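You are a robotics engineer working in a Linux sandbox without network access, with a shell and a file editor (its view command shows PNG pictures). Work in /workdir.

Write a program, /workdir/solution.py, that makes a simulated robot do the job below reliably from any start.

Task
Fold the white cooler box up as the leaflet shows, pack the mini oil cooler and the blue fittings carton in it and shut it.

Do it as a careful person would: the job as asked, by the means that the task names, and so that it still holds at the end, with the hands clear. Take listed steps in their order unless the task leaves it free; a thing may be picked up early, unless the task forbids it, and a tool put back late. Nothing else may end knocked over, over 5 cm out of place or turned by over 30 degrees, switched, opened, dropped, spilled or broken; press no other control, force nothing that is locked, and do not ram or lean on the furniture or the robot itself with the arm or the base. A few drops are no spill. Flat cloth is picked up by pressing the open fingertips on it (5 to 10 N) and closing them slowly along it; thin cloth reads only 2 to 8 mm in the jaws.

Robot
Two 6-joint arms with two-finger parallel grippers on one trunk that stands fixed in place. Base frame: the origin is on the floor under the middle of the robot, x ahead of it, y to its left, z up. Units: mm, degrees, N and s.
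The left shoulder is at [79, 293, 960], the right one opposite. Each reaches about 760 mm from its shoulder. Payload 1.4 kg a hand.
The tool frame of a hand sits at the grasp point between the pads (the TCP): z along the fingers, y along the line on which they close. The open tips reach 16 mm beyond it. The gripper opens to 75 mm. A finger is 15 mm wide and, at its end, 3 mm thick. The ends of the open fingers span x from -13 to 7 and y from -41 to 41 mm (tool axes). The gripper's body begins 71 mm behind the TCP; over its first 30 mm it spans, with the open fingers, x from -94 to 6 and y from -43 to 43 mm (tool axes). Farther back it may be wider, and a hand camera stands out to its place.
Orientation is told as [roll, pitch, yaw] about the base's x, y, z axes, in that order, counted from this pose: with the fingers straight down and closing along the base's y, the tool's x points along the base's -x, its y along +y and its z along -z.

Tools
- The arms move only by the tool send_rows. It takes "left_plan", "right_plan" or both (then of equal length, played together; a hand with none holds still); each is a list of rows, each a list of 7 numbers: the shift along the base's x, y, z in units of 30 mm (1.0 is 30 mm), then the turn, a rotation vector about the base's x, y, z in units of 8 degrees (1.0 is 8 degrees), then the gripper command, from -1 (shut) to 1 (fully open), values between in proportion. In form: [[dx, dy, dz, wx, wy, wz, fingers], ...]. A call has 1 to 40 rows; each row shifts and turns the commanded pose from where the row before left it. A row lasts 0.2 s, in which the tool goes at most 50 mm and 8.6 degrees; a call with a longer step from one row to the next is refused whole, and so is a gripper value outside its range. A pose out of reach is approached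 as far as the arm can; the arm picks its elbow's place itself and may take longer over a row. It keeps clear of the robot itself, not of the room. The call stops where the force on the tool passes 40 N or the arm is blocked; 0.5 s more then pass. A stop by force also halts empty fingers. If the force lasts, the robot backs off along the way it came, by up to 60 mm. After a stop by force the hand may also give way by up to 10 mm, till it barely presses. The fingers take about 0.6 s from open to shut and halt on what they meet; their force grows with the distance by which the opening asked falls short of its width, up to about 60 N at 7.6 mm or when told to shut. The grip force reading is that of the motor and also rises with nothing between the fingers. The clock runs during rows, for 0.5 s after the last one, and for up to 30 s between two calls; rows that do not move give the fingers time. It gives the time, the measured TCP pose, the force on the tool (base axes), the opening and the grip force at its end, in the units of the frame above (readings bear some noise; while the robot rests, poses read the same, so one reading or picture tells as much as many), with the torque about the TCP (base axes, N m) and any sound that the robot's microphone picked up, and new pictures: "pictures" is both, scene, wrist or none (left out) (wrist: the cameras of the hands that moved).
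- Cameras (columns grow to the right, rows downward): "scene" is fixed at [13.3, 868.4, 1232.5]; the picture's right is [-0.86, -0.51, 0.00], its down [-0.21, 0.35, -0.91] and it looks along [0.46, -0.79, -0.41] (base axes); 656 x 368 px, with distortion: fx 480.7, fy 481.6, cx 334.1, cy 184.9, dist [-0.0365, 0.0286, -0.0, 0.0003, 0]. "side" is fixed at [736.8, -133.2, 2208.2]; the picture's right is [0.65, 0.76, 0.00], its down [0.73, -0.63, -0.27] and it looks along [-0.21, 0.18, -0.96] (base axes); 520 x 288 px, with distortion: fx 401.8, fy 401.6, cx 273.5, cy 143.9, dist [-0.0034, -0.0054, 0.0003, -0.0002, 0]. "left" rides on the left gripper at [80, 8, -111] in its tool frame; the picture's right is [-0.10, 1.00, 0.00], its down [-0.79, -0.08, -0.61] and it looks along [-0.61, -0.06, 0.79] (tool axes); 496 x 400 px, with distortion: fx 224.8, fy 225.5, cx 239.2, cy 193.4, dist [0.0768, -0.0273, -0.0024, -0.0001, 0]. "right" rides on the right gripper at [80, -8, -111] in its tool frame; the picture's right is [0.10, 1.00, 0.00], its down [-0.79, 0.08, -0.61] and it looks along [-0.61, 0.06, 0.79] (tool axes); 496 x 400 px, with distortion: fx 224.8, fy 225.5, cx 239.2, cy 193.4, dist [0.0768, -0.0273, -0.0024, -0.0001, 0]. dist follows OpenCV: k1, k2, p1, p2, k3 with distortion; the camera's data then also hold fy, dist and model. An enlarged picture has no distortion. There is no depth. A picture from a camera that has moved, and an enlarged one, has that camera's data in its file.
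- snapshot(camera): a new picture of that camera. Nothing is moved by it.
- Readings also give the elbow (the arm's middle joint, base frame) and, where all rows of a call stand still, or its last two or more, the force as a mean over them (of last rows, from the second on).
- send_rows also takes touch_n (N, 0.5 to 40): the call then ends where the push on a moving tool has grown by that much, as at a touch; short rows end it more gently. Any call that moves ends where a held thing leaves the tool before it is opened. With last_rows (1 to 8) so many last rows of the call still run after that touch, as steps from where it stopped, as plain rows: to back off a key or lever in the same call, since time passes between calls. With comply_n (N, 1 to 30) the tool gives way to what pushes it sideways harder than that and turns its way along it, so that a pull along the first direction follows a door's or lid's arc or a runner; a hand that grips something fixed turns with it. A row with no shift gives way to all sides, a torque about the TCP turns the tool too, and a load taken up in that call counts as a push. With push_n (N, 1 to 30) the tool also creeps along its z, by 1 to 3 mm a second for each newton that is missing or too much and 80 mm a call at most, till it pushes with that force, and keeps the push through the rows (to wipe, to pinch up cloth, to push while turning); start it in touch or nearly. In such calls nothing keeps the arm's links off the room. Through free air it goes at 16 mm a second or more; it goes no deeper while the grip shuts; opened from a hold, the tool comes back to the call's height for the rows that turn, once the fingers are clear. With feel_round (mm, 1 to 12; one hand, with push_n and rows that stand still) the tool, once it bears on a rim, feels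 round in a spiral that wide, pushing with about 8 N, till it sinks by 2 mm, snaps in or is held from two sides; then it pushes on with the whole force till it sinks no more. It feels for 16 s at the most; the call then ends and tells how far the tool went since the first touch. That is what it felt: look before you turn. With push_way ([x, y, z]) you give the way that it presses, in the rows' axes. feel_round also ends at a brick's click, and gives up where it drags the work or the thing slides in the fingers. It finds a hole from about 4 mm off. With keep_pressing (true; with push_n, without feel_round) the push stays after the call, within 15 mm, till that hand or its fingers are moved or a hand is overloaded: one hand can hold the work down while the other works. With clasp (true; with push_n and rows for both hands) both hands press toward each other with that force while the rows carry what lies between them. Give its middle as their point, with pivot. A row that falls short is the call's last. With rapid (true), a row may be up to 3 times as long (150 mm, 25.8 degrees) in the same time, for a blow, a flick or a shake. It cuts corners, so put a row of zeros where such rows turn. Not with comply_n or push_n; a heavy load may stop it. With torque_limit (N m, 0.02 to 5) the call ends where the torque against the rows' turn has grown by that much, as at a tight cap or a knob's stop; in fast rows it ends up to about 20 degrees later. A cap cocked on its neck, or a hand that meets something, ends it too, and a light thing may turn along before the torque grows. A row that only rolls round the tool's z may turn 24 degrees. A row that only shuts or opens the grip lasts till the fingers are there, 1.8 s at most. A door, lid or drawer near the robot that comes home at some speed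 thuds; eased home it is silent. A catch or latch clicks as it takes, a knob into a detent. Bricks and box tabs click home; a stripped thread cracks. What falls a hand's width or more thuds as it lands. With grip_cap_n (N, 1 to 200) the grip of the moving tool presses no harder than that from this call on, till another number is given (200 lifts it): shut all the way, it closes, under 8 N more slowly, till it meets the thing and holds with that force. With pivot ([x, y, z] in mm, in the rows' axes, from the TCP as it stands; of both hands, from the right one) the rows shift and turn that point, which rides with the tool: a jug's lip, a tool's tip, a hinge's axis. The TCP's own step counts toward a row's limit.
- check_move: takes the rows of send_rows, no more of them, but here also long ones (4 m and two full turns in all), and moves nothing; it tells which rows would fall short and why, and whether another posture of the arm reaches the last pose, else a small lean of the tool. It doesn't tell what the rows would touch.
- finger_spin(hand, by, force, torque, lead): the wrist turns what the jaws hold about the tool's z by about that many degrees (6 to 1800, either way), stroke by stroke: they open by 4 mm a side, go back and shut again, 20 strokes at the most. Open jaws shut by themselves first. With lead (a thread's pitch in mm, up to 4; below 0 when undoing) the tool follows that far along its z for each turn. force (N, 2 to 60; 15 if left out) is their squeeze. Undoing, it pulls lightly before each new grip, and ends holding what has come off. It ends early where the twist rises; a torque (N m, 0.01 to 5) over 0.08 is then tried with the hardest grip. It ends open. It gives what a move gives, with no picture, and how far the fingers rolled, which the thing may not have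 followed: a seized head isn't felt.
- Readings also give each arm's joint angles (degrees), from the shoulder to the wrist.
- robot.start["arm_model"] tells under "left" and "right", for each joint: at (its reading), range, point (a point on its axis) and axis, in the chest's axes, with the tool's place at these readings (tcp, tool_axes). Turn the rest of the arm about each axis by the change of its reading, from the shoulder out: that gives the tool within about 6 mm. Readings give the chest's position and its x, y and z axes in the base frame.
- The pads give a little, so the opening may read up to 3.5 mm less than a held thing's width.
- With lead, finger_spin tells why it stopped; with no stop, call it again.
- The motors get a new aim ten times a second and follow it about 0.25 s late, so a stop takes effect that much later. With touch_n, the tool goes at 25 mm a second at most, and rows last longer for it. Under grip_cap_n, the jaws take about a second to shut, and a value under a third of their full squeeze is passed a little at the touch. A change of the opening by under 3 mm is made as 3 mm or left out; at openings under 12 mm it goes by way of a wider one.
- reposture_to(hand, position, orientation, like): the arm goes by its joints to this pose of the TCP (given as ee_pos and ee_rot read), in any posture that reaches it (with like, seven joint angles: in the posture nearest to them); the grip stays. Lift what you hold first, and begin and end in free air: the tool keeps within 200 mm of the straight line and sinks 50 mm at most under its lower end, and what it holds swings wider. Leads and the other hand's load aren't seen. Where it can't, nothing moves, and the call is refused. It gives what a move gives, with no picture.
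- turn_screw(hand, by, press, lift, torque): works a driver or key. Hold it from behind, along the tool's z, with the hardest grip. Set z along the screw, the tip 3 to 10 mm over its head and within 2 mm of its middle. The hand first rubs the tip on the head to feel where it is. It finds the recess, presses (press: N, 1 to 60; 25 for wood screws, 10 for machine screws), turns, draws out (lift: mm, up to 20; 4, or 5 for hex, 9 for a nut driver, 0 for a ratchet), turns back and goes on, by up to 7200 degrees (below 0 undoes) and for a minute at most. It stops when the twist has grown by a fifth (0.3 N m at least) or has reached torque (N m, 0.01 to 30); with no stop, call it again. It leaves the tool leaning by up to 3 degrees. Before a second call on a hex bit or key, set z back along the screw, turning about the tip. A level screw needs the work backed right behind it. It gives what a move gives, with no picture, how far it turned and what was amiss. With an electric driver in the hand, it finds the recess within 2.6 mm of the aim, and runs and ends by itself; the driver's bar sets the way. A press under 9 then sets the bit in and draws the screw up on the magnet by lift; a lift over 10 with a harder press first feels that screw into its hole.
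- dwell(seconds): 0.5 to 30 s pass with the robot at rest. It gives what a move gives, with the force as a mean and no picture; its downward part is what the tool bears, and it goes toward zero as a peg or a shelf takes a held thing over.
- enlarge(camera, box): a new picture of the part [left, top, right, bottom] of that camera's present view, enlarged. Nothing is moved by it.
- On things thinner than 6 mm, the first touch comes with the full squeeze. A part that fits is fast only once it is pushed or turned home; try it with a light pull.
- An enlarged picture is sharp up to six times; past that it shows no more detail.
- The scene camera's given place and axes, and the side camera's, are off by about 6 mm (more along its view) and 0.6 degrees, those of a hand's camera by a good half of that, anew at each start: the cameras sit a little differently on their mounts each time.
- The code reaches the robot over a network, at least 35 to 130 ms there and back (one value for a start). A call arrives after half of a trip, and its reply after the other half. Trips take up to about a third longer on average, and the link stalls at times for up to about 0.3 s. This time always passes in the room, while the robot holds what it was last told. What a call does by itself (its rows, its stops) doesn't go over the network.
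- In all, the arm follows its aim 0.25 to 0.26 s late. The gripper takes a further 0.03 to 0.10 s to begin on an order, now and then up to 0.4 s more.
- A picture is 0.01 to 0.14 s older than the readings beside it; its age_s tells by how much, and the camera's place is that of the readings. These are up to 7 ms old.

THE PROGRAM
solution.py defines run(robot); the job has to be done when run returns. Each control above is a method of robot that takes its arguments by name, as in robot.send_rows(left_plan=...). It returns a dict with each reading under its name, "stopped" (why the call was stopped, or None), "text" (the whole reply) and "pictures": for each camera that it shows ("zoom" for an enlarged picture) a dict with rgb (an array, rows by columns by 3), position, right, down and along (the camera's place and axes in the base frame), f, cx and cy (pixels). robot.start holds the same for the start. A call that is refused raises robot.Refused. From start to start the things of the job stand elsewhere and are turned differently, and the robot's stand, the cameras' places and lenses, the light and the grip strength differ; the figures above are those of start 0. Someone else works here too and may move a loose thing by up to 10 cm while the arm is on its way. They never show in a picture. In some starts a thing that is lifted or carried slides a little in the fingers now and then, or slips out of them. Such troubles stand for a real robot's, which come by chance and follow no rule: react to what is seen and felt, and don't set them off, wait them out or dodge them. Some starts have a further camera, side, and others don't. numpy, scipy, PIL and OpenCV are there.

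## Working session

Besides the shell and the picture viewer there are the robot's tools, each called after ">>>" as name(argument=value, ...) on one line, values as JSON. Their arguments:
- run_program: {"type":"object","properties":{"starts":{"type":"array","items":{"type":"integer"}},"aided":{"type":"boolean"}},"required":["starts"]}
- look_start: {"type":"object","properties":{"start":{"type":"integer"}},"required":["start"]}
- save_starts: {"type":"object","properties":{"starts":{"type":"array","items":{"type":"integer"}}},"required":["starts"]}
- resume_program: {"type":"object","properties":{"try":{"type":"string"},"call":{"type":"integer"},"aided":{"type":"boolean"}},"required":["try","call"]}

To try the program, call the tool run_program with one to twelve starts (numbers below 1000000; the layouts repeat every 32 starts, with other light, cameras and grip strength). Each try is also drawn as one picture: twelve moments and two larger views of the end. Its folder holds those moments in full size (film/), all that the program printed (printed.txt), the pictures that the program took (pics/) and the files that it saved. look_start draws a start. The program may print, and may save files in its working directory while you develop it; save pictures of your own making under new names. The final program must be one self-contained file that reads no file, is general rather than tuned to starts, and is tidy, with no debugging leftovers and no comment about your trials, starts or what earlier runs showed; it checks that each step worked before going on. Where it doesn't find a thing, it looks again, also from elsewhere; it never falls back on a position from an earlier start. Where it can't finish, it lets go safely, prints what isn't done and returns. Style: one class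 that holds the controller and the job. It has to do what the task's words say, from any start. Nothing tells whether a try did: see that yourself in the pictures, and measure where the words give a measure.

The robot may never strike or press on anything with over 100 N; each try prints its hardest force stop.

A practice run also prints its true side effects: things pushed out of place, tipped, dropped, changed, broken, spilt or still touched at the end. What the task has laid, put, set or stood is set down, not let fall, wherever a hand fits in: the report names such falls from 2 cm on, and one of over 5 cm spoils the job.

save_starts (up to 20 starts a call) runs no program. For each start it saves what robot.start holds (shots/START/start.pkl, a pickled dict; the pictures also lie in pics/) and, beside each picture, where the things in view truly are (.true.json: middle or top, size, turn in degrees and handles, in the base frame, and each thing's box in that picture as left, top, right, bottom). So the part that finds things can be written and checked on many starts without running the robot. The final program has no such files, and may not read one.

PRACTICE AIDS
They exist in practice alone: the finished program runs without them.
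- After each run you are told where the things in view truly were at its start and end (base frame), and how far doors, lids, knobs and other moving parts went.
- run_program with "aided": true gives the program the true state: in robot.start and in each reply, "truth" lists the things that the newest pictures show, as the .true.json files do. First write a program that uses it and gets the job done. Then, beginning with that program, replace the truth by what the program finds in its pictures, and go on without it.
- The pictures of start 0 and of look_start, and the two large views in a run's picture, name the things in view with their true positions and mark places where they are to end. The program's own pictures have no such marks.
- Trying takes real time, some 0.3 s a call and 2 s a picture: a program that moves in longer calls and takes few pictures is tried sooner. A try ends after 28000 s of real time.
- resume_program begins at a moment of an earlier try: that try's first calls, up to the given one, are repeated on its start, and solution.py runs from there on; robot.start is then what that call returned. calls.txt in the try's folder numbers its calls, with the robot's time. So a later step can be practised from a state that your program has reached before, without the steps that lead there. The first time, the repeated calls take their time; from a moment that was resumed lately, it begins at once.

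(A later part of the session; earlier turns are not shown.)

```bash
cd /workdir; cat src/a_geo.py
```

```text
"""Folds the flat blank into a box as its leaflet shows, packs the cooler and the carton, and shuts the lid.

Lengths are in mm, angles in degrees and forces in N. A pose is a 4 x 4 matrix. The box's own frame lies
in the middle of its base, with x towards its right side and y towards its lid.
"""
import itertools
from collections import ChainMap,Counter
from contextlib import suppress
from functools import lru_cache,partial
from operator import itemgetter
from types import SimpleNamespace

import cv2
import numpy as np
from scipy.spatial.transform import Rotation

# ---- Geometry

UP=np.array([0,0,1.])
ZERO=np.zeros(3)
def unit(v):
    v=np.asarray(v,float); return v/np.sqrt(v@v)
def norm(v): return np.linalg.norm(v,axis=-1)
def cross(a,b): return np.array([a[1]*b[2]-a[2]*b[1],a[2]*b[0]-a[0]*b[2],a[0]*b[1]-a[1]*b[0]])
def cos_sin(angle): return np.cos(np.radians(angle)),np.sin(np.radians(angle))
def tan(angle): return np.tan(np.radians(angle))
def ramp(value,low,high): return np.clip((value-low)/(high-low),0,1)
def rot(vector): return cv2.Rodrigues(np.radians(np.asarray(vector,float)))[0]
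def rotvec(R): return np.degrees(Rotation.from_matrix(R).as_rotvec())
def TF(R,p):
    T=np.eye(4); T[:3,:3]=R; T[:3,3]=p; return T
def shift(p): return TF(np.eye(3),p)
def inv(T): return TF(T[:3,:3].T,-T[:3,:3].T@T[:3,3])
def at(T,points): return np.asarray(points,float)@T[:3,:3].T+T[:3,3]
def about(point,vector):
    R=rot(vector); return TF(R,point-R@point)
def twist(x): return TF(rot(x[3:]),x[:3])
def untwist(T): return np.r_[T[:3,3],rotvec(T[:3,:3])]
def apart(A,B):
    """The distance and the angle between two poses."""
    return norm(A[:3,3]-B[:3,3]),norm(rotvec(A[:3,:3]@B[:3,:3].T))
def blend(A,B,t): return TF(rot(rotvec(B[:3,:3]@A[:3,:3].T)*t)@A[:3,:3],A[:3,3]*(1-t)+B[:3,3]*t)
def axes(z,x):
    z=unit(z); x=unit(x-z*(z@x)); return np.array([x,cross(z,x),z]).T
def distances(A,B): return np.sqrt(np.maximum((A*A).sum(1)[:,None]+(B*B).sum(1)-2*A@B.T,0))

# ---- The robot

HANDS=('left','right')
OTHER={'left':'right','right':'left'}
SIDE={'left':1,'right':-1}
SHOULDER={h:np.array([60,SIDE[h]*300,960.]) for h in HANDS}
JOINT_AXIS=np.array([[0,0,1],[0,1,0],[0,1,0],[0,1,0],[0,0,-1],[1,0,0.]])
JOINT_POINT=np.array([[0,0,0],[20,0,0],[20,0,264],[265,0,324],[339,0,324],[339,0,324.]])
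JOINT_ZERO=np.array([0,0,90,0,90,0.])
JOINT_SIGN={'left':np.array([-1,1,1,1,-1,-1.]),'right':np.ones(6)}
JOINT_LOW=np.array([-148,-88,2,-88,2,-118.])
JOINT_HIGH=np.array([173,118,175,88,178,118.])
STIFFNESS=np.array([80,80,80,10,10,10.])  # N m per radian
FRICTION=np.array([.25,.85,.55,.55,.5,.4])  # degrees by which a joint trails its command
LINK_MASS=np.array([0,1.4,1.,.45,.4,.6])
LINK_MIDDLE=np.array([[0,0,0],[20,0,130],[140,0,324],[320,0,340],[370,0,324],[410,0,324.]])
SCREW=np.array([np.block([[np.cross(np.eye(3),a),np.cross(p,a)[:,None]],[np.zeros(4)]]) for a,p in zip(JOINT_AXIS,JOINT_POINT)])
TOOL=TF([[0,0,1],[0,1,0],[-1,0,0]],(505.3,0,280))
DOWN=np.diag([-1.,1,-1])
TIP=np.array([0,0,16.])
# Spheres (x, y, z, radius) round a finger, the hand and the links.
FINGER=np.array([(0,2,5,9),(-10,5,-18,16),(-22,10,-45,23)])
PALM=np.array([(x,y*side,z,27) for x,y,z in((-15,22,-85),(-70,22,-85),(-44,40,-105)) for side in(1,-1)]+[(-44,0,-135,38),(82,0,-113,24),(35,0,-118,14)])
ARM=np.array([(339,0,324,43),(339,0,380,40),(300,0,385,40),(265,0,324,50),(210,0,324,46),(150,0,324,41),(90,0,320,41.)])
ARM_LINK=[4,3,3,3,2,2,2]
def links(hand,q):
    a=np.radians((q-JOINT_ZERO)*JOINT_SIGN[hand])[:,None,None]; L=np.eye(4)+np.sin(a)*SCREW+(1-np.cos(a))*(SCREW@SCREW); L[0,:3,3]+=SHOULDER[hand]
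    for j in range(1,6): L[j]=L[j-1]@L[j]
    return L
def on_links(L,points): return np.einsum('jab,jb->ja',L[:,:3,:3],points)+L[:,:3,3]
def joint_axes(hand,L): return np.einsum('jab,jb->aj',L[:,:3,:3],JOINT_AXIS)*JOINT_SIGN[hand]
def fk(hand,q): return links(hand,q)[5]@TOOL
def ik(hand,T):
    """The joint angles for a tool pose, or None if it is too far away."""
    R=T[:3,:3]; wrist=T[:3,3]-166.3*R[:,2]-44*R[:,0]-SHOULDER[hand]; swing=np.arctan2(wrist[1],wrist[0])
    M=rot(-UP*np.degrees(swing))@R@TOOL[:3,:3].T; yaw=np.arcsin(np.clip(-M[1,0],-1,1)); pitch=(np.arctan2(-M[2,0],M[0,0])+np.pi/2)%(2*np.pi)-np.pi/2
    M=(rot([0,np.degrees(pitch),0])@rot(-UP*np.degrees(yaw))).T@M
    out,up=np.hypot(*wrist[:2])-20-74*np.cos(pitch),wrist[2]+74*np.sin(pitch); upper,fore=264,np.hypot(245,60)
    cosine=(out**2+up**2-upper**2-fore**2)/(2*upper*fore)
    if abs(cosine)>1: return None
    bend=np.arccos(cosine); shoulder=np.arctan2(out,up)-np.arctan2(fore*np.sin(bend),upper+fore*cosine); elbow=bend-np.arctan2(245,60)
    return np.degrees([swing,shoulder,elbow,pitch-shoulder-elbow,yaw,np.arctan2(M[2,1],M[1,1])])*JOINT_SIGN[hand]+JOINT_ZERO
def weight_torques(hand,q):
    L=links(hand,q); a=joint_axes(hand,L); outer=lambda v:np.cumsum(v[::-1],0)[::-1]
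    lever=outer(on_links(L,LINK_MIDDLE)*LINK_MASS[:,None])-on_links(L,JOINT_POINT)*outer(LINK_MASS)[:,None]
    return -9.81e-3*(lever[:,1]*a[0]-lever[:,0]*a[1])
def jacobian(hand,q,point):
    L=links(hand,q); a=joint_axes(hand,L)
    return np.vstack([cross(a,(at(L[5]@TOOL,point)-on_links(L,JOINT_POINT)).T)/1000,a])
def strain(hand,q,point,force,moment=ZERO):
    """How far the soft joints' command has to lie beyond them to exert a force."""
    return np.degrees(jacobian(hand,q,point).T@np.r_[force,moment]/STIFFNESS)
def slack(q): return min((q-JOINT_LOW).min(),(JOINT_HIGH-q).min(),q[2]-18)
def spheres(hand,q,width):
    L=links(hand,q); finger=FINGER+(0,width/2,0,0); S=np.vstack([finger,finger*(1,-1,1,1),PALM]); S[:,:3]=at(L[5]@TOOL,S[:,:3])
    return np.vstack([S,np.c_[on_links(L[ARM_LINK],ARM[:,:3]),ARM[:,3]]])
def gap(A,B): return (distances(A[:,:3],B[:,:3])-A[:,None,3]-B[:,3]).min()
def off_platform(S): return (np.hypot(np.maximum(S[:,0]-160,0),np.maximum(S[:,2]-845,0))-S[:,3]).min()
@lru_cache
def skin(width):
    """Points on the hand's outline, in the tool frame."""
    finger=np.vstack([np.linspace(a,b,7) for a,b in(((6.5,3,16),(6.5,21,-50)),((-5,3,16),(-75,10,-55)),((0,3,16),(-35,18,-55)))])+(0,width/2,0)
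    body=[(x,y,z) for x in(6,-27,-60,-94) for y,z in((15,-71),(45,-71),(67,-95))]
    half=np.vstack([finger,body,[(104,8,-115),(82,20,-95),(-44,50,-160),(6,0,-160),(-94,0,-160)]]); return np.vstack([half,half*(1,-1,1)])
def clearance(T,width,points):
    """About how far the nearest of these points is from the hand."""
    x,y,z=at(inv(T),points).T; y=abs(y); depth=16-z; thick=3+.16*depth+.2*np.clip(depth-25,0,40)
    finger=np.max([-depth,depth-87,x-6.5,(-5-depth-x)*.7,width/2-y,y-width/2-thick],0); body=np.max([z+71,-200-z,x-6.5,-94-x,y-np.clip(-26-z,45,67)],0)
    camera=np.sqrt((x-np.clip(x,0,82))**2+y**2+(z+113)**2)-np.where(x>55,24,12)
    return min(finger.min(),body.min(),camera.min())
def tool_pose(reading,hand): return TF(Rotation.from_euler('xyz',reading[hand+'_ee_rot'],degrees=True).as_matrix()@DOWN,reading[hand+'_ee_pos'])
def pose(point,R,contact=TIP):
    """The tool pose with these axes that has its contact point at a given place."""
    return TF(R,np.asarray(point,float)-R@contact)
def corner(R,way):
    """The point of the shut fingertips that lies foremost along a direction."""
    corners=np.array([(x,y,15.5) for x in(5.5,-4) for y in(2.5,-2.5)]); lead=corners@R.T@way; weight=np.exp((lead-lead.max())/.7)
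    return weight@corners/weight.sum()
def leading(R,way,depth):
    """The tip, set forward to where the shut fingers meet an edge that they push along a direction, so far up."""
    corners=np.array([(x,y*(3+.16*d),-d) for d in(0,depth) for x in(6.5,-5-d) for y in(1,-1)]); way=R.T@way
    return TIP+way*(corners@way).max()
def leaning(hand,point,lean,roll=0,swing=0):
    """Tool axes for work at a point, with the fingers leaning away from the shoulder."""
    out=rot(UP*swing)@unit((point-SHOULDER[hand])*(1,1,0)); cos,sin=cos_sin(lean)
    return axes(out*sin-UP*cos,-out)@rot(UP*roll)
def raised(hand,T,height):
    """A pose above another, leaning as much more as the arm needs to get there."""
    tip=at(T,TIP)+UP*height; axis=unit(cross(tip-SHOULDER[hand],UP))
    for lean in range(0,60,3):
        goal=pose(tip,rot(axis*lean)@T[:3,:3]); q=ik(hand,goal)
        if q is not None and q[2]>34 and q[3]>-84: return goal
    return shift(UP*height)@T
PARK={h:pose((370,SIDE[h]*320,900),DOWN) for h in HANDS}
LOOKOUTS=[{h:pose((x,SIDE[h]*y,z),axes((tan(ahead),-SIDE[h]*tan(inward),-1),(-1,0,0))@rot(UP*SIDE[h]*roll)) for h in HANDS}
          for x,y,z,ahead,inward,roll in((315,170,980,0,4,0),(330,170,980,0,-4,-70),(400,200,1030,15,6,-12),(380,290,970,4,6,50))]
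class Key:
    """A wanted tool pose with an opening, and the force and moment that its contact point is to exert."""
    def __init__(s,T,force=ZERO,width=0,contact=TIP,rows=1,moment=ZERO,shut=False):
        s.T,s.width,s.rows,s.shut=T,width,rows,shut; s.force,s.contact,s.moment=np.array([force,contact,moment],float)
    def but(s,**changes): return Key(**{**vars(s),'rows':1,**changes})
    def slack(s,**changes): return s.but(force=ZERO,moment=ZERO,**changes)
    def towards(s,goal,t):
        mixed={n:getattr(s,n)*(1-t)+getattr(goal,n)*t for n in('force','width','contact','moment')}
        return Key(blend(s.T,goal.T,t),shut=goal.shut,**mixed)
def pressing(point,R,force=ZERO,**more):
    """A key that has the lowest corner of the shut fingertips at a point."""
    contact=corner(R,-UP); return Key(pose(point,R,contact),force,0,contact,**more)
def touch_down(key): return [key.slack(T=shift(UP*14)@key.T),key.but(force=-1.5*UP,rows=4),key.but(rows=3)]
def bearable(hand,key,press):
    """The downward force, up to the one wanted, that the soft joints give within their travel."""
    q=ik(hand,key.T)
    if q is None: return 0
    give=apart(fk(hand,q+strain(hand,q,key.contact,-20*UP)),key.T)[0]/20
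    return min(press,112/give,13000/norm((key.T[:3,3]-SHOULDER[hand])[:2]))
def variants(make,*arguments,**choices):
    """All ways of calling make, as (cost, call). Each choice maps its values to what they cost."""
    found=[]
    for combination in itertools.product(*(choice.items() for choice in choices.values())):
        values,costs=zip(*combination); found.append((sum(costs),partial(make,*arguments,**dict(zip(choices,values)))))
    return found
def spread(cost,*values):
    """A choice between zero and these values both ways, at a cost for each unit."""
    return {0:0,**{value*sign:value*cost for value in values for sign in(1,-1)}}
EITHER={1:0,-1:0}
def label(hand,make): return str((hand,make.func.__name__,make.args,make.keywords))
class Trouble(Exception):
    """A step did not go as planned and is to be tried again."""
class NoRoom(Trouble):
    """No posture has room for a step."""
class Unfinished(Exception):
    """The job can't go on."""

# ---- The blank and the goods

TABLE=740.
# Panel: (parent, a point on the crease, the way out across it). RS is the right side, RF and RB its front and
# back ears, RW the lid's right wing (L: left), FW the front wall, WT the wall top, IW the inner wall, BW the
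# back wall and TK the tuck flap.
HINGE={'RS':(None,(91.5,0),(1,0)),'LS':(None,(-91.5,0),(-1,0)),
 'RF':('RS',(115,-68.2),(0,-1)),'RB':('RS',(115,68.2),(0,1)),'LF':('LS',(-115,-68.2),(0,-1)),'LB':('LS',(-115,68.2),(0,1)),
 'FW':(None,(0,-71.6),(0,-1)),'WT':('FW',(0,-116.7),(0,-1)),'IW':('WT',(0,-123.5),(0,-1)),
 'BW':(None,(0,71.5),(0,1)),'LID':('BW',(0,116.5),(0,1)),'RW':('LID',(87.1,195),(1,0)),'LW':('LID',(-87.1,195),(-1,0)),'TK':('LID',(0,249.7),(0,1))}
PANELS=[None,*HINGE]
def mirror(outline): return [(-x,y) for x,y in outline[::-1]]
def whole(half): return half+mirror(half)
SHAPE={None:whole([(91.5,-71.6),(91.5,71.5)]),'RS':[(91.5,-68.2),(136.5,-68.2),(136.5,68.2),(91.5,68.2)],
 'RF':[(95,-127),(124.4,-127),(134.4,-107),(134.4,-68.2),(95,-68.2)],'RB':[(95,68.2),(134.4,68.2),(134.4,101),(124.3,120.4),(95,120.4)],
 'FW':whole([(92.9,-116.7),(92.9,-71.6)]),'WT':whole([(88.4,-123.5),(88.4,-116.7)]),'IW':whole([(85.4,-166.6),(88.3,-123.5)]),
 'BW':whole([(92.9,71.5),(92.9,116.5)]),'LID':whole([(87.1,116.5),(87.1,249.7)]),'TK':whole([(81.5,249.7),(70,286)]),
 'RW':[(87.1,123.3),(94.4,124.7),(100.2,128.3),(109,137.3),(116.3,148.7),(123.8,163.5),(123.8,228.2),(87.1,243)]}
SHAPE.update({'L'+part:mirror(SHAPE['R'+part]) for part in'SFBW'})
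TAB=[(35.3,-169.6),(65.5,-169.6),(68,-166.6),(33,-166.6)]
SLOT=[(31.7,-68),(69,-68),(69,-62.7),(31.7,-62.7)]
# Convex pieces as (panel, outline, whether its faces are white).
PIECES=[(n,SHAPE[n],True) for n in PANELS]+[('IW',TAB,True),('IW',mirror(TAB),True),(None,SLOT,False),(None,mirror(SLOT),False)]
MIDDLE=shift((0,55,0))
# Card springs back, so each flap is bent this far. The tuck flap is to stay sprung, which holds the lid shut.
OVERBEND={'RS':145,'LS':145,'RW':160,'LW':160,'TK':98}
SPAN={'RS':48,'LS':48,'RW':20,'LW':20,'TK':30}
# Places (x, y, yaw) of the box at which the arms reach what each part of the job needs.
FOR_SIDES=[(400,-25,-46),(420,10,-48),(428,55,-44),(395,70,-77),(405,105,-75),(410,125,-62),(362,20,-90),(370,235,-90)]
FOR_FRONT=[(370,15,0),(370,55,0),(370,95,0)]
FOR_WINGS=[(520,-25,46),(535,25,53),(528,70,54),(535,110,58)]
FOR_LID=[(410,10,10),(410,50,10)]
COOLER,CARTON='mini oil cooler','blue fittings carton'
SIZE={COOLER:(140,48,26),CARTON:(80,34,26)}
BERTH={COOLER:shift((0,25,1.5)),CARTON:shift((-25,-28,1.5))}
def lying(x,y,yaw,z=TABLE+1.5): return TF(rot(UP*yaw),(x,y,z))
def between(box,goal,t): return blend(box@MIDDLE,goal@MIDDLE,t)@inv(MIDDLE)
def planar(T): return np.array([T[0,3],T[1,3],np.degrees(np.arctan2(T[1,0],T[0,0]))])
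def chain(name): return [] if name is None else chain(HINGE[name][0])+[name]
def crease(name):
    """A point on a crease, the way out across it and its axis, in the flat blank."""
    _,point,out=HINGE[name]; out=np.r_[out,0.]; return np.r_[point,0.],out,cross(out,UP)
def flap_length(name):
    point,out,_=crease(name); return max((np.array(SHAPE[name])-point[:2])@out[:2])
def panel(name,folds):
    """Where a panel of the flat blank goes when the creases are bent by these angles."""
    if name is None: return np.eye(4)
    point,_,axis=crease(name); return panel(HINGE[name][0],folds)@about(point,axis*folds.get(name,0))
def borders(outline):
    """Start, end and outward normal of each of an outline's edges."""
    corners=np.pad(np.array(outline,float),((0,0),(0,1)))
    return [(a,b,unit(cross(b-a,UP))) for a,b in zip(corners,np.roll(corners,-1,0))]
def rim(outline,step): return np.vstack([np.linspace(a,b,int(norm(b-a)/step)+1,endpoint=False) for a,b,_ in borders(outline)])
def rectangle(length,width): return whole([(length/2,-width/2),(length/2,width/2)])
RIM={n:rim(SHAPE[n],9) for n in PANELS}
def cloud(folds,names=PANELS): return np.vstack([at(panel(n,folds),RIM[n]) for n in names])
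def is_crease(name,a,b):
    joined=[crease(n) for n in HINGE if name in(n,HINGE[n][0])]
    return any(abs((a-point)@out)+abs((b-point)@out)<.5 for point,out,_ in joined)
def slabs():
    """The planes that bound each piece, and whether they show white."""
    planes=np.tile([0,0,1.,-99],(len(PIECES),10,1)); white=np.zeros(planes.shape[:2],bool)
    for i,(name,outline,card) in enumerate(PIECES):
        half=1.5 if card else 1.6; faces=[((0,0,1,-half),card),((0,0,-1,-half),card)]
        faces+=[((*out,-out@a),card and is_crease(name,a,b)) for a,b,out in borders(outline)]
        planes[i,:len(faces)],white[i,:len(faces)]=zip(*faces)
    return planes,white
def cut_edges():
    """Points along the cut edges: their places, outward normals and panels."""
    found=[]
    for name,outline,_ in PIECES:
        for a,b,out in borders(outline):
            count=int((norm(b-a)-1)/5)
            if not is_crease(name,a,b): found+=[(a+(b-a)*(i+.5)/count+UP*z,out,PANELS.index(name)) for i in range(count) for z in(1.5,-1.5)]
    return map(np.array,zip(*found))
PLANES,PLANE_WHITE=slabs()
EDGE,EDGE_OUT,EDGE_PANEL=cut_edges()
PIECE_PANEL=[PANELS.index(name) for name,_,_ in PIECES]
MOVES=np.array([[hinge in chain(name) for hinge in HINGE] for name in PANELS])
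def cast(frames,eye,rays):
    """How far rays go before they meet the box, and whether they meet white card there."""
    local=np.linalg.inv(frames)[PIECE_PANEL]; planes=(PLANES@local).astype('f4')
    height=planes@np.r_[eye,1].astype('f4'); slope=planes[...,:3]@rays.T.astype('f4'); reach=-height[...,None]/np.where(slope==0,1e-9,slope)
    enter=np.where(slope<0,reach,0); near=enter.max(1); near[near>np.where(slope<0,np.inf,reach).min(1)]=np.inf
    piece,ray=near.argmin(0),np.arange(len(rays)); depth=near[piece,ray]
    return depth,PLANE_WHITE[piece,enter[piece,:,ray].argmax(1)]&np.isfinite(depth)

# ---- Pictures

def camera_pose(camera): return TF(np.c_[camera['right'],camera['down'],camera['along']],camera['position'])
def project(camera,points):
    z=np.maximum(points[...,2],1); x,y=points[...,0]/z,points[...,1]/z
    if 'dist' in camera:
        k1,k2,p1,p2,k3=map(float,camera['dist']); r2=np.minimum(x*x+y*y,2.6); scale=1+r2*(k1+r2*(k2+r2*k3))
        x,y=x*scale+2*p1*x*y+p2*(r2+2*x*x),y*scale+p1*(r2+2*y*y)+2*p2*x*y
    return np.stack([camera['cx']+camera['f']*x,camera['cy']+camera.get('fy',camera['f'])*y],-1)
def gradient(camera,points):
    """How the pixels of points in the camera's frame move with them."""
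    return np.stack([project(camera,points+step)-project(camera,points-step) for step in np.eye(3)*.5],-1)
def sample(image,pixels):
    flat=pixels.reshape(-1,2).astype('f4'); padded=np.pad(flat,((0,1024-len(flat)%1024),(0,0))).reshape(-1,1024,2)
    return cv2.remap(image,padded,None,cv2.INTER_LINEAR).ravel()[:len(flat)].reshape(pixels.shape[:-1])
def fill(image,pixels,value=1): cv2.fillConvexPoly(image,cv2.convexHull(np.clip(pixels,-9999,9999).round().astype('i4')),value)
def grown(mask,radius): return cv2.dilate(mask.astype('u1'),cv2.getStructuringElement(cv2.MORPH_ELLIPSE,(2*radius+1,)*2))>0
def hand_mask(camera,tool,width):
    """The pixels that a hand covers in its own camera, given the tool's pose in that camera."""
    mask=np.zeros(camera['rgb'].shape[:2],'u1'); knuckle=[(6.5,0,-10),(6.5,7,-10),(-30,0,-10),(-30,5,-10)]
    for side,part in itertools.product((1,-1),([(6.5,0,16),(-5,0,16),(6.5,3,16),(-5,3,16)],[(6.5,0,-62),(6.5,23,-62),(6.5,23,-48),(-94,0,-62),(-94,10,-62)])):
        fill(mask,project(camera,at(tool,(np.array(knuckle+part)+(0,width/2,0))*(1,side,1))))
    fill(mask,project(camera,at(tool,list(itertools.product((6,-94),(-60,60),(-60,-100))))))
    return mask
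def colours(rgb,card):
    """How much each pixel looks like card, wood and so on, given the colour that card has in this camera."""
    rgb=cv2.GaussianBlur((rgb/card).astype('f4'),(0,0),.7)
    r,g,b=np.moveaxis(rgb+.03,2,0); warm,red=np.log(r/b),np.log(r/g); least=rgb.min(2); white=np.maximum(least-.8*(rgb.max(2)-least),0)
    return {'white':white,'card':ramp(white,.22,.42),'wood':ramp(warm,.25,.4)*ramp(red,.08,.16)*ramp(red,.8,.6)*ramp(red/np.maximum(warm,.1),.25,.33),
            'blue':ramp(-warm,.45,.85),'red':ramp(red,.65,1.),'dark':ramp(rgb.max(2),.36,.18)*ramp(abs(warm),.6,.35),'grey':ramp(abs(warm),.42,.22)}
def find_edges(image,pixels,normals,reach):
    """The best step from light to dark along each normal: its offset, and its contrast from 0 to 1."""
    steps=np.arange(-reach-2.5,reach+2.51,.5); values=sample(image,pixels[:,None]+normals[:,None]*steps[:,None])
    contrast=(values[:,:-8]-values[:,8:])/np.maximum(values[:,:-8],.25); fall=values[:,2:-6]-values[:,6:-2]; steps=steps[4:-4]
    peak=(fall[:,1:-1]>=fall[:,:-2])&(fall[:,1:-1]>fall[:,2:]); merit=peak*np.minimum(contrast[:,1:-1],.6)*np.exp(-(steps[1:-1]/(reach+1))**2)
    i,k=np.arange(len(pixels)),merit.argmax(1)+1; a,b,c=fall[i,k-1],fall[i,k],fall[i,k+1]
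    return steps[k]+.5*np.clip(.5*(a-c)/np.minimum(a-2*b+c,-1e-6),-1,1),contrast[i,k]*peak[i,k-1]
```

```bash
cd /workdir; cat src/b_const.py src/c_head.py src/d_see.py
```

```text
# ---- What is estimated from the pictures

# Each arm has joint offsets, sag under its own weight, a tilt of its shoulder and an error in its camera's mount.
# SHAKE is the part of a camera's error that changes from picture to picture.
CAMERA={'left':slice(0,24),'right':slice(24,48),'scene':slice(48,54)}
SHAKE,BOX,FOLDS=slice(54,60),slice(60,63),slice(63,77)
FOLD={name:FOLDS.start+i for i,name in enumerate(HINGE)}
ARM_DOUBT=[1,1.5,1.5,2.5,1.5,1.5]+[.01,.15,.25,.5,.8,.01]+[3,3,3,.5,.5,.3]+[3,3,3,.3,.3,.3]
DOUBT=np.r_[ARM_DOUBT,ARM_DOUBT,[5]*3,[.5]*3,[.3]*3,[.08]*3,[300,300,180],[.2]*len(HINGE)]
BALL=np.array([unit(v) for v in itertools.product((-1,0,1),repeat=3) if any(v)])
def reckon(hand,q,error):
    """Where a tool truly is when its joints read q."""
    return shoulder_tilt(hand,error)@fk(hand,q+error[:6]+error[6:12]*weight_torques(hand,q))
def shoulder_tilt(hand,error): return shift(SHOULDER[hand])@twist(error[12:18])@shift(-SHOULDER[hand])
def around(centre,radius,step):
    """A grid of places round a pose."""
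    offsets=np.arange(-radius,radius+.1,step); return centre[:3,3]+[(x,y,0) for x in offsets for y in offsets]
def hunt(view,probes,rate,places,guess,turn,step):
    """Tries a thing's probe points at these places, turned both ways from a guess; gives the best rating and pose."""
    best=(-np.inf,guess); seen=at(inv(view.eye),places).astype('f4')[:,None]; count=int(np.ceil(np.radians(turn)*norm(probes[:,:2]).max()/step))
    for angle in np.linspace(-turn,turn,2*count+1):
        R=guess[:3,:3]@rot(UP*angle); rating=rate(view,project(view.camera,seen+(probes@R.T@view.eye[:3,:3]).astype('f4')))
        if rating.max()>best[0]: best=(rating.max(),TF(R,places[rating.argmax()]))
    return best
def vote(view,colour,pixels):
    """From -0.5 to 0.5 by how much the pixels have that colour; 0 where they are hidden."""
    return sample(view.votes[colour],pixels)
def on_top(xs,ys,z=26): return [(x,y,z) for x in xs for y in ys]
def rate_cooler(view,pixels):
    """Dark fins in a grey frame, between red caps."""
    fins,frame,caps=np.split(pixels,[15,33],1); mean=lambda colour,part:vote(view,colour,part).mean(1)
    return mean('dark',fins)-mean('dark',frame)+.4*mean('grey',frame)+.2*mean('red',caps)-.1
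def rate_carton(view,pixels):
    """Blue inside its outline and none beside it."""
    inside,high,low=np.split(vote(view,'blue',pixels),3,1); return inside.mean(1)-np.minimum(high,low).mean(1)
def ring(length,width,z): return on_top((-27,-9,9,27),(-width,width),z)+on_top((-length,length),(-9,0,9),z)
LOOKS={COOLER:('dark',rate_cooler,np.array(on_top((-41,-20,0,20,41),(-13.5,0,13.5))+on_top((-25,25),(-21,-6.7,6.7,21))+on_top((-48,48),(-13.5,-4,0,4,13.5))+on_top((-66,66),(0,),17))),
       CARTON:('blue',rate_carton,np.array(ring(38,15,26)+ring(42,19,26)+ring(42,19,0)))}
CELL=5
CHART=np.stack(np.meshgrid(np.arange(140,860.,CELL),np.arange(-480,640.,CELL),[TABLE],indexing='ij'),-1)[:,:,0]
def footprint(*parts):
    """The cells of the chart that the hulls of these sets of points cover."""
    mask=np.zeros(CHART.shape[:2],'u1')
    for points in parts: fill(mask,((points-CHART[0,0])/CELL)[:,1::-1])
    return mask>0
def box_footprint(box,folds): return footprint(*(at(box,cloud(folds,[n])) for n in PANELS))
def outline_of(name,T):
    """Points round and along the top of one of the goods."""
    length,width,height=SIZE[name]; return at(T,np.vstack([rim(rectangle(length,w),9) for w in(width,width/3)])+UP*height)
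class Job:
    """The controller and the job."""
    def __init__(s,robot):
        s.robot=robot; s.last=dict(robot.start); s.clicks=0; s.tried=Counter()
        s.mounts={h:inv(tool_pose(s.last,h))@camera_pose(robot.start['pictures'][h]) for h in HANDS}
        s.card={}; s.goods={}; s.missing=set(); s.furniture=np.zeros((0,3))
        state=np.zeros(len(DOUBT)); state[BOX]=(450,50,0); s.covariance=np.diag(DOUBT**2); s.believe(state)
        s.commanded,s.key,s.bias,s.pins={},{},{},{}; s.lag={h:np.zeros(6) for h in HANDS}; s.load=None; s.anchor(*HANDS)
    def call(s,name,**arguments):
        reply=getattr(s.robot,name)(**arguments); s.last.update(reply); s.clicks+=str(reply.get('heard')).count('click')
        return reply
    def width(s,hand): return s.last[hand+'_width']
    def on_box(s,*point): return at(s.box,point)
    def box_way(s,*vector): return s.box[:3,:3]@vector

    # ---- Seeing: one Kalman filter holds the arms' and cameras' errors, the box's pose and its folds

    def believe(s,state):
        box=lying(*state[BOX]); s.goods.update({name:box@inv(s.box)@T for name,T in s.goods.items() if s.packed(name)})
        s.state=state; s.box=box; s.folds=dict(zip(HINGE,state[FOLDS]))
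    def doubt(s,entries,amount):
        entries=np.arange(len(DOUBT))[entries]; s.covariance[entries,entries]+=np.square(amount)
    def expect(s,box=None,spread=35,**folds):
        """Notes what a step should have done to the box, leaving the pictures to tell."""
        state=s.state.copy(); s.doubt(BOX,(3,3,1.5)); s.doubt(FOLDS,2.*(state[FOLDS]>5))
        if box is not None: state[BOX]=planar(box); s.doubt(BOX,(25,25,8))
        for name,angle in folds.items(): state[FOLD[name]]=angle; s.doubt(FOLD[name],spread)
        s.believe(state)
    def unsure(s): return [n for n in HINGE if s.covariance[FOLD[n],FOLD[n]]>15**2]
    def true_pose(s,hand): return reckon(hand,s.joints(hand),s.state[CAMERA[hand]])
    def joints(s,hand): return ik(hand,tool_pose(s.last,hand))
    def joints_for(s,hand,T):
        """What the joints have to read for the tool to truly be at T."""
        error=s.state[CAMERA[hand]]; q=ik(hand,inv(shoulder_tilt(hand,error))@T)
        return None if q is None else q-error[:6]-error[6:12]*weight_torques(hand,q-error[:6])
    def mount(s,hand,state): return s.mounts[hand]@twist(state[CAMERA[hand]][18:])
    def eye(s,view,state):
        error=state[CAMERA[view.name]]
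        fixed=reckon(view.name,view.q,error)@s.mount(view.name,state) if view.name in HANDS else camera_pose(view.camera)@twist(error)
        return fixed@twist(state[SHAKE])
    def picture(s,name):
        camera=s.call('snapshot',camera=name)['pictures'][name]; view=SimpleNamespace(name=name,camera=camera); hidden=np.zeros(camera['rgb'].shape[:2],'u1')
        if name in HANDS:
            view.q=ik(name,camera_pose(camera)@inv(s.mounts[name])); hidden=hand_mask(camera,inv(s.mount(name,s.state)),s.width(name))
        view.eye=s.eye(view,s.state)
        for hand in set(HANDS)-{name}:
            arm=spheres(hand,s.joints(hand),s.width(hand))
            for centre,radius in zip(at(inv(view.eye),arm[:,:3]),arm[:,3]):
                if centre[2]>radius: fill(hidden,project(camera,centre+radius*BALL))
        view.seen=~grown(hidden,5); view.seen[[0,-1]]=view.seen[:,[0,-1]]=False; pale=camera['rgb'].min(2)*view.seen
        layers=colours(camera['rgb'],s.card.get(name,camera['rgb'][pale>=np.percentile(pale,97)].mean(0)))
        view.white=layers.pop('white'); view.votes={n:(layer-.5)*view.seen for n,layer in layers.items()}
        return view
    def frames(s,view,state):
        """The panels' poses in a camera's frame."""
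        base=inv(s.eye(view,state))@lying(*state[BOX]); folds=dict(zip(HINGE,state[FOLDS]))
        return np.array([base@panel(n,folds) for n in PANELS])
    def features(s,view,state,panels):
        """The points of cut edges that should show white card on one side only, with normals away from it."""
        frames=s.frames(view,state); own=frames[EDGE_PANEL]; points=on_links(own,EDGE); pixels=project(view.camera,points)
        index=np.flatnonzero(panels[EDGE_PANEL]&(points[:,2]>40)&(sample(view.seen.astype('f4'),pixels)>.9))
        points,pixels=points[index],pixels[index]; slopes=gradient(view.camera,points)
        along=np.einsum('nab,nbc,nc->na',slopes,own[index,:3,:3],np.cross(UP,EDGE_OUT[index])); normals=along[:,::-1]*(1,-1)/(norm(along)[:,None]+1e-9)
        pixel=np.einsum('nab,nb->na',np.linalg.pinv(slopes),normals)
        depth,white=(a.reshape(4,-1) for a in cast(frames,ZERO,np.vstack([points+pixel*n for n in(-2,-.4,.4,2)])))
        way=((np.array([1,1,-1,-1])@white)/2).astype(int)
        keep=(way!=0)&(depth[1:3].min(0)>1-5/norm(points))&(norm(along)*points[:,2]>.3*view.camera['f']); normals=normals*way[:,None]
        return index[keep],points[keep],pixels[keep],normals[keep]
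    def sensitivity(s,view,state,panels,points,normals):
        """How far the pixels of points on these panels move along their normals with each entry of the state."""
        slopes=np.einsum('na,nab->nb',normals,gradient(view.camera,points)); J=np.zeros((len(points),len(DOUBT))); eye=s.eye(view,state); frames=s.frames(view,state)
        turning=lambda pivot,axis:np.radians(np.cross(points-pivot,slopes)@axis)
        J[:,SHAKE]=-np.c_[slopes,turning(ZERO,np.eye(3))]
        if not hasattr(view,'coupling'): view.coupling=np.array([untwist(inv(eye)@s.eye(view,state+step))*100 for step in np.eye(len(DOUBT))[CAMERA[view.name]]/100]).T
        J[:,CAMERA[view.name]]=J[:,SHAKE]@view.coupling
        J[:,BOX]=np.c_[slopes@eye[:2,:3].T,turning(frames[0,:3,3],eye[2,:3])]
        for i,name in enumerate(HINGE):
            point,_,axis=crease(name); J[:,FOLD[name]]=turning(at(frames[i+1],point),frames[i+1,:3,:3]@axis)*MOVES[panels,i]
        return J
    def solve(s,state,J,offsets,scale):
        """The state and covariance that best explain measured offsets, with little heed to stray ones."""
        new=state
        for _ in range(4):
            weighted=J.T/(1+((offsets-J@(new-state))/scale)**2); covariance=np.linalg.solve(np.eye(len(DOUBT))+s.covariance@weighted@J,s.covariance)
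            new=s.state+covariance@weighted@(offsets+J@(state-s.state))
        return new,(covariance+covariance.T)/2
    def accept(s,state,covariance):
        state[SHAKE]=covariance[SHAKE]=covariance[:,SHAKE]=0; s.covariance=covariance; s.doubt(SHAKE,DOUBT[SHAKE]); s.believe(state)
    def align(s,view,state,hidden,reaches):
        """Draws the model's edges onto the picture's; gives the result and the share of edges that were met."""
        panels=np.array([not set(chain(n))&set(hidden) for n in PANELS])
        for reach in reaches:
            index,points,pixels,normals=s.features(view,state,panels)
            if len(index)<20: return state,None,0
            offsets,contrast=find_edges(view.white,pixels,normals,reach); J=s.sensitivity(view,state,EDGE_PANEL[index],points,normals); found=contrast>.3
            state,covariance=s.solve(state,J[found],offsets[found],max(.7,reach/4))
        return state,covariance,np.mean(found&(abs(offsets)<1.5))
    def place_roughly(s,view,radius,turn):
        """A state in which the box lies where its outline best fits the picture."""
        frames=np.array([panel(n,s.folds) for n in PANELS]); inside,outside=(on_links(frames[EDGE_PANEL],EDGE+EDGE_OUT*d) for d in(-8,8))
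        eye=at(inv(s.box),view.eye[:3,3]); pairs=np.flatnonzero(np.isinf(cast(frames,eye,outside-eye)[0])); pairs=pairs[::len(pairs)//45+1]
        rate=lambda view,pixels:vote(view,'card',pixels)@np.repeat([1,-1],len(pairs))
        _,box=hunt(view,np.vstack([inside[pairs],outside[pairs]])-MIDDLE[:3,3],rate,around(s.box@MIDDLE,radius,14),s.box,turn,14)
        corners=np.repeat(rim(rectangle(200,200),999),2,0); wanted=project(view.camera,at(inv(view.eye)@box@inv(MIDDLE),corners)); normals=np.tile(np.eye(2),(4,1))
        state=s.state.copy(); state[BOX]=planar(box@inv(MIDDLE)); state[BOX][2]-=360*round((state[BOX][2]-s.state[BOX][2])/360)
        for _ in range(2):
            points=at(s.frames(view,state)[0],corners); offsets=((wanted-project(view.camera,points))*normals).sum(1)
            state,_=s.solve(state,s.sensitivity(view,state,np.zeros(8,int),points,normals)/4,offsets/4,99)
        return state
    def scan(s,view,state,name,hidden):
        """The angle at which a flap's edges clearly fit the picture best, if there is one."""
        panels=np.array([name in chain(n) and set(chain(n))&set(hidden)=={name} for n in PANELS]); angles=np.arange(-2,126,2.); ratings=[]; state=state.copy()
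        for angle in angles:
            state[FOLD[name]]=angle; _,_,pixels,normals=s.features(view,state,panels)
            offsets,contrast=find_edges(view.white,pixels,normals,2) if len(pixels) else(0,0)
            ratings.append(np.sum(ramp(contrast,.15,.45)*ramp(np.abs(offsets),2.5,1)-.5))
        ratings=np.array(ratings); best=ratings.argmax()
        return angles[best] if ratings[best]>max(1,ratings[abs(angles-angles[best])>13].max())+2 else None
    def fit(s,view,radius=0,turn=0):
        """Updates the estimate from a picture if the box is found in it, searching so far round if need be."""
        hidden=s.unsure(); state,covariance,met=s.align(view,s.state,hidden,(12,7,4,2.5))
        if radius and met<.75: state,covariance,met=s.align(view,s.place_roughly(view,radius,turn),hidden,(12,7,4,2.5,2.5))
        if met<.55: return False
        for name in list(hidden):
            if chain(name)[:-1] and set(chain(name)[:-1])&set(hidden): continue
            angle=s.scan(view,state,name,hidden)
            if angle is not None:
                hidden.remove(name); state[FOLD[name]]=angle; state,covariance,_=s.align(view,state,hidden,(3,2.5))
        if covariance is None: return False
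        view.eye=s.eye(view,state); s.accept(state,covariance)
        if view.name not in s.card:
            _,_,pixels,normals=s.features(view,state,np.ones(len(PANELS),bool)); s.card[view.name]=np.array([np.percentile(sample(c,pixels-4*normals),75) for c in cv2.split(view.camera['rgb'])])
        return True
    def fit_fingers(s,hand):
        """Finds out from the open fingertips' outlines how the hand's camera sits."""
        outline=np.array([(6.5,6.3,-6),(6.5,3,16),(6.5,0,16),(-5,0,16),(-20,0,.5)]); shifts=np.array(list(itertools.product(range(-70,71,2),repeat=2)))
        ends=[(a+(b-a)*t,b-a) for a,b,count in zip(outline,outline[1:],(12,4,8,8)) for t in np.linspace(.15,.85,count)]; J=[]; offsets=[]
        for side in(1,-1):
            tool=inv(s.mount(hand,s.state)); points,along=np.swapaxes(ends,0,1); points=at(tool,(points+(0,s.width(hand)/2,0))*(1,side,1))
            x,y=project(s.robot.start['pictures'][hand],points[13]); camera=s.call('enlarge',camera=hand,box=[x-50,y-28,x+50,y+52])['pictures']['zoom']
            image=cv2.GaussianBlur(camera['rgb'][...,0].astype('f4'),(0,0),1.2); image/=np.percentile(image,80); pixels=project(camera,points); slopes=gradient(camera,points)
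            along=np.einsum('nab,nb->na',slopes,along*(1,side,1)@tool[:3,:3].T); normals=side*along[:,::-1]*(1,-1)/norm(along)[:,None]
            outer,inner=(sample(image,pixels-normals*d+shifts[:,None]) for d in(4,-4)); best=shifts[np.clip((outer-inner)/(outer+.1),-.3,.3).sum(1).argmax()]
            found,contrast=find_edges(image,pixels+best,normals,5); clear=contrast>.2
            if clear.mean()<.7 or clear[12:16].sum()<2: return False
            slopes=np.einsum('na,nab->nb',normals,slopes); rows=np.zeros((len(points),len(DOUBT))); rows[:,CAMERA[hand]][:,18:]=-np.c_[slopes,np.radians(np.cross(points,slopes))]
            J.append(rows[clear]); offsets.append((found+normals@best)[clear])
        J,offsets=np.vstack(J)/3,np.concatenate(offsets)/3; state,_=s.solve(s.state,J,offsets,99); offsets-=J@(state-s.state)
        if np.median(abs(offsets))>1: return False
        s.accept(*s.solve(state,J,offsets,1)); return True
    def spot(s,name,views,radius):
        """Finds one of the goods within a radius of where it was; says whether it did."""
        colour,rate,probes=LOOKS[name]; was=s.goods.get(name,lying(480,0,0,TABLE)); best=(.5,None)
        for view in views:
            places=around(was,radius,4); tops=project(view.camera,at(inv(view.eye),places+UP*26)); places=places[sample(grown(view.votes[colour]>0,3).astype('f4'),tops)>0]
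            if len(places):
                _,guess=hunt(view,probes,rate,places,was,90 if radius>30 else 20,4); best=max(best,hunt(view,probes,rate,around(guess,5,1),guess,5,1),key=lambda found:found[0])
        if best[1] is not None: s.goods[name]=best[1]
        return best[1] is not None
    def chart(s,views):
        """Maps the table's near and right edges and whatever else stands on it."""
        seen=lambda colour:np.array([vote(view,colour,project(view.camera,at(inv(view.eye),CHART))) for view in views])
        free=(seen('wood').max(0)>0)|grown(box_footprint(s.box,s.folds)|footprint(*(outline_of(*thing) for thing in s.goods.items())),3)
        free=grown(~grown(~grown(free,1),4),3); free=~grown(~grown(free,4),4); labels=cv2.connectedComponents(free.astype('u1'))[1]; free=labels==np.bincount(labels[free]).argmax()
        s.edges=np.array([CHART[(free.sum(1)>25).argmax(),0,0],CHART[0,(free.sum(0)>25).argmax(),1]])
        s.blocked=~free&(CHART[...,:2]>s.edges+15).all(2); s.blocked=grown(~grown(~s.blocked,3),3); low=CHART[s.blocked&grown(free,2)][::3]
        leaflet=grown(~grown(~(s.blocked&(seen('card').max(0)>0)),3),3); foot=[CHART[column.argmax(),j] for j,column in enumerate(leaflet.T) if column.any() and j%3==0]
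        s.furniture=np.vstack([low+UP*15,low+UP*42,*(np.reshape(foot,(-1,3))+(.45*z,0,z) for z in range(60,200,25))])
```

```bash
cd /workdir; cat src/e_move.py src/f_plan.py
```

```text
    # ---- Moving the soft arms

    def anchor(s,*hands):
        """Takes the hands' commands up from where they are."""
        for hand in hands:
            s.commanded[hand]=tool_pose(s.last,hand); s.key[hand]=Key(s.true_pose(hand),width=s.width(hand)); s.bias[hand]=np.zeros(6)
    def command(s,hand,key):
        """The pose to command for the arm to come to rest at a key and exert its force."""
        q,before=s.joints_for(hand,key.T),s.joints_for(hand,s.key[hand].T)
        if q is None: raise Trouble('a pose is out of reach')
        if before is not None: s.lag[hand]=np.clip(s.lag[hand]+(q-before)/.15,-1,1)
        s.key[hand]=key; give=strain(hand,q,key.contact,key.force,key.moment); give*=min(1,108/(apart(fk(hand,q+give),fk(hand,q))[0]+1))
        friction=FRICTION*s.lag[hand]*ramp(norm(key.force),14,0)
        return fk(hand,np.clip(q+give+friction+s.bias[hand],JOINT_LOW+.4,JOINT_HIGH-.4))
    def play(s,plans,**options):
        """Takes each hand through its keys, one to a row where the rows' limits allow."""
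        if any(s.joints_for(hand,key.T) is None for hand,keys in plans.items() for key in keys): raise Trouble('a pose is out of reach')
        rows={hand:[] for hand in plans}; total=0
        for i in range(max(map(len,plans.values()))):
            steps={}
            for hand,keys in plans.items():
                was,T=s.commanded[hand],s.command(hand,keys[min(i,len(keys)-1)]); s.commanded[hand]=T
                steps[hand]=np.r_[(T[:3,3]-was[:3,3])/30,rotvec(T[:3,:3]@was[:3,:3].T)/8]
            count=1+int(max(max(norm(step[:3])/1.64,norm(step[3:])/1.06) for step in steps.values())); total+=count
            for hand,step in steps.items():
                fingers=-1 if s.key[hand].shut else np.clip(s.key[hand].width/37.5-1,-1,1); rows[hand]+=[np.r_[step/count,fingers].tolist()]*count
        for i in range(0,total,40):
            reply=s.call('send_rows',**{hand+'_plan':rows[hand][i:i+40] for hand in plans},**options)
            why=reply['stopped'] or next((name for name in reply if 'out of reach' in name),None)
            if why: s.anchor(*plans); raise Trouble(why)
    def rows(s,hand,keys,step=30):
        start,found=s.key[hand],[]
        for key in keys:
            distance,angle=apart(start.T,key.T); count=max(key.rows,int(np.ceil(max(distance/step,angle/7))))
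            found+=[start.towards(key,(i+1)/count) for i in range(count)]; start=key
        return found
    def move(s,hand,*keys,**options):
        """Moves one hand. The other, if it pins the box down, bears part of the sideways load."""
        rows=s.rows(hand,keys); pin=s.pins.get(OTHER[hand]); plans={hand:rows}
        if pin: plans[OTHER[hand]]=[pin.but(force=pin.force-.45*row.force*(1,1,0)) for row in rows]
        s.play(plans,**options)
    def miss(s,hand):
        key=s.key[hand]; return at(key.T,key.contact)-at(s.true_pose(hand),key.contact)
    def exerted(s,hand):
        key=s.key[hand]; J=jacobian(hand,s.joints(hand),key.contact)[:3]
        return key.force+np.linalg.solve(J/STIFFNESS@J.T*1000,s.miss(hand))
    def settle(s,hand,tolerance=1.5,tries=2):
        """Corrects the command by what the joints fall short."""
        for _ in range(tries):
            if norm(s.miss(hand))>tolerance: s.bias[hand]+=.8*(s.joints_for(hand,s.key[hand].T)-s.joints(hand)); s.play({hand:[s.key[hand]]})
    def hover(s,hand,key):
        """A key above this one, clear of the box."""
        height=max(70,cloud(s.folds)[:,2].max()+27)+TABLE-at(key.T,TIP)[2]
        return key.slack(T=raised(hand,key.T,max(height,0)))
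    def rise(s):
        plans={}; s.pins={}
        for hand,key in s.key.items():
            above=s.hover(hand,key)
            if apart(above.T,key.T)[0]>3: plans[hand]=s.rows(hand,[key.slack(rows=2)]*bool(key.force.any())+[above])
        if plans: s.play(plans)
    def let_go(s):
        """Sets down what a hand carries, opens it, draws the fingers back along themselves and lifts both hands."""
        for hand,key in s.key.items():
            if hand==s.load and s.width(hand)>15:
                with suppress(Trouble): s.move(hand,key.slack(T=shift(UP*(TABLE+6-at(key.T,TIP)[2]))@key.T,shut=True),touch_n=6)
            if at(s.key[hand].T,TIP)[2]<TABLE+cloud(s.folds)[:,2].max()+25:
                key=s.key[hand].slack(shut=False,width=0 if hand in s.pins else min(75,s.width(hand)+12),rows=3)
                with suppress(Trouble): s.play({hand:s.rows(hand,[key,key.but(T=shift(UP*8)@key.T@shift((0,0,-25)),rows=3)])},grip_cap_n=200)
        s.load=None
        with suppress(Trouble): s.rise()
    def sweep(s,start,goal):
        """The rows that take the joints straight from keys to others, and how much room the arms have on the way."""
        ends={h:[s.joints_for(h,keys.get(h,start[h]).T) for keys in(start,goal)] for h in HANDS}; count=1
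        if any(q is None for pair in ends.values() for q in pair): raise Trouble('a pose is out of reach')
        while True:
            joints={h:np.linspace(*ends[h],count+1) for h in HANDS}; poses={h:[reckon(h,q,s.state[CAMERA[h]]) for q in joints[h]] for h in goal}
            if all(np.less(apart(*pair),(46,8)).all() for path in poses.values() for pair in zip(path,path[1:])): break
            count+=1+count//8
        plans={}
        for hand,path in poses.items():
            heights=np.array([at(T,TIP)[2] for T in path]); lifts=np.maximum(0,np.linspace(heights[0],heights[-1],count+1)-heights)
            plans[hand]=[goal[hand].but(T=shift(UP*lift)@T) for T,lift in zip(path[1:-1],lifts[1:])]+[goal[hand]]
        arms=[[spheres(h,joints[h][i+1],max(start[h].width,goal.get(h,start[h]).width)) for h in HANDS] for i in range(count)]
        return plans,min(min(gap(*pair),off_platform(np.vstack(pair))+10) for pair in arms)
    def goto(s,goal):
        """Goes through free air, by way of the parking places if the arms would meet."""
        park={h:goal[h].but(T=PARK[h]) for h in goal}; best=(-np.inf,)
        for route in[[goal],*([{h:park[h]},{OTHER[h]:goal[OTHER[h]]},{h:goal[h]}] for h in goal if len(goal)>1),[park,goal]]:
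            legs=[s.sweep({**s.key,**ChainMap(*route[:i][::-1])},leg) for i,leg in enumerate(route)]; room=min(room for _,room in legs)
            if room>best[0]+3: best=(room,legs)
            if room>6: break
        for hand in goal: s.bias[hand]=np.zeros(6)
        for plans,_ in best[1]: s.play(plans)

    # ---- Choosing postures

    def obstacles(s,ignore=(),*swept):
        """Points on whatever stands up from the table, and on what a step will sweep, in the base frame."""
        box=np.vstack([cloud(s.folds,[n for n in PANELS if n not in ignore or n is None]),*swept])
        return np.vstack([at(s.box,box[box[:,2]>8]),s.furniture,*(outline_of(n,T) for n,T in s.goods.items() if n not in ignore)])
    def room(s,hand,keys,obstacles,margin=4):
        """For each key the spheres that the arm takes up, and what the posture costs; None if there is no room for it."""
        joints,taken=[],[]
        for key in keys:
            q=s.joints_for(hand,key.T)
            if q is None or slack(q)<4 or q[2]<30: return None
            joints.append(q)
        for key,q in zip(keys,joints):
            outline=skin(round(key.width)); loaded=q+strain(hand,q,key.contact,key.force)
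            if slack(loaded)<1.5 or(at(key.T,outline)[:,2]+.12*(outline[:,2]-16)).min()<TABLE-3.5: return None
            if key.force[2]<-8 and(at(key.T,key.contact)[:2]<s.edges+12).any(): return None
            taken.append(np.vstack([spheres(hand,q,key.width),spheres(hand,loaded,key.width)]))
            if off_platform(taken[-1])<3 or len(obstacles) and clearance(key.T,key.width,obstacles)<margin: return None
        return np.array(taken),max(0,20-min(map(slack,joints)))*.5
    def postures(s,options,ignore=(),hands=HANDS):
        """The options that have room, from the cheapest on: (least cost from here on, cost, hand, maker of the keys, spheres)."""
        obstacles=s.obstacles(ignore); rated=[(cost+8*s.tried[label(hand,make)],hand,make) for cost,make in options for hand in hands]
        for cost,hand,make in sorted(rated,key=itemgetter(0)):
            found=s.room(hand,make(),obstacles)
            if found: yield cost,cost+found[1],hand,make,found[0]
    def choose(s,options,ignore=(),pins=None,hands=HANDS):
        """The best posture, as (hand, maker of its keys, key with which the other hand pins the box or None)."""
        best=(np.inf,); pins=pins and lru_cache(pins)
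        for least,cost,hand,make,taken in s.postures(options,ignore,hands):
            for more,pin,beside in pins(OTHER[hand]) if pins else[(0,None,None)]:
                if cost+more>=best[0]: break
                distance=gap(np.vstack(taken),beside[0]) if pin else 50; total=cost+more+max(0,50-distance)*.5
                if distance>0 and total<best[0]: best=(total,hand,make,pin)
            if least>best[0]-2: break
        if len(best)==1: raise NoRoom
        return best[1:]
    def pins_on(s,spots,press,swept,hand):
        """The ways for a hand to press on one of these spots of the box, from the best on: (cost, key, spheres)."""
        obstacles=s.obstacles(SIZE,*swept); found=[]
        for(i,spot),lean,swing,roll in itertools.product(enumerate(spots),(8,20,32,44,54),(0,-30,30,-60,60),(0,-45,45,-90,90)):
            point=s.on_box(*np.r_[spot,1.5][:3]); key=pressing(point,leaning(hand,point,lean,roll,swing)); force=bearable(hand,key,press); key.force=-force*UP
            room=force and s.room(hand,[key],obstacles,10)
            if room: found.append((i*1.5+lean*.1+abs(swing)*.05+abs(roll)*.02+(press-force)*1.2,key,room[0]))
        return sorted(found,key=itemgetter(0))
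    def begin(s,options,ignore=(),pins=None,goods=()):
        """Chooses a posture, pins the box if need be and brings the hand to its first key. Gives the hand and its keys."""
        hand,make,pin=s.choose(options,ignore,pins); other=OTHER[hand]; s.tried[label(hand,make)]+=1; was,first=s.box,make()[0]
        s.rise(); s.goto({hand:s.hover(hand,first),other:s.hover(other,pin or Key(PARK[other],width=s.key[other].width))})
        s.check(*[other]*bool(pin),hand,goods=goods)
        if np.greater(apart(make()[0].T,first.T),(14,7)).any(): raise Trouble('things have moved')
        if pin:
            pin=pin.but(T=s.box@inv(was)@pin.T); keys=touch_down(pin)
            s.move(other,keys[0]); s.settle(other); s.move(other,*keys[1:]); s.pins[other]=pin
        s.move(hand,make()[0]); s.settle(hand); s.look(hand,search=(0,0)); keys=make(); s.move(hand,keys[0]); s.settle(hand)
        return hand,keys
```

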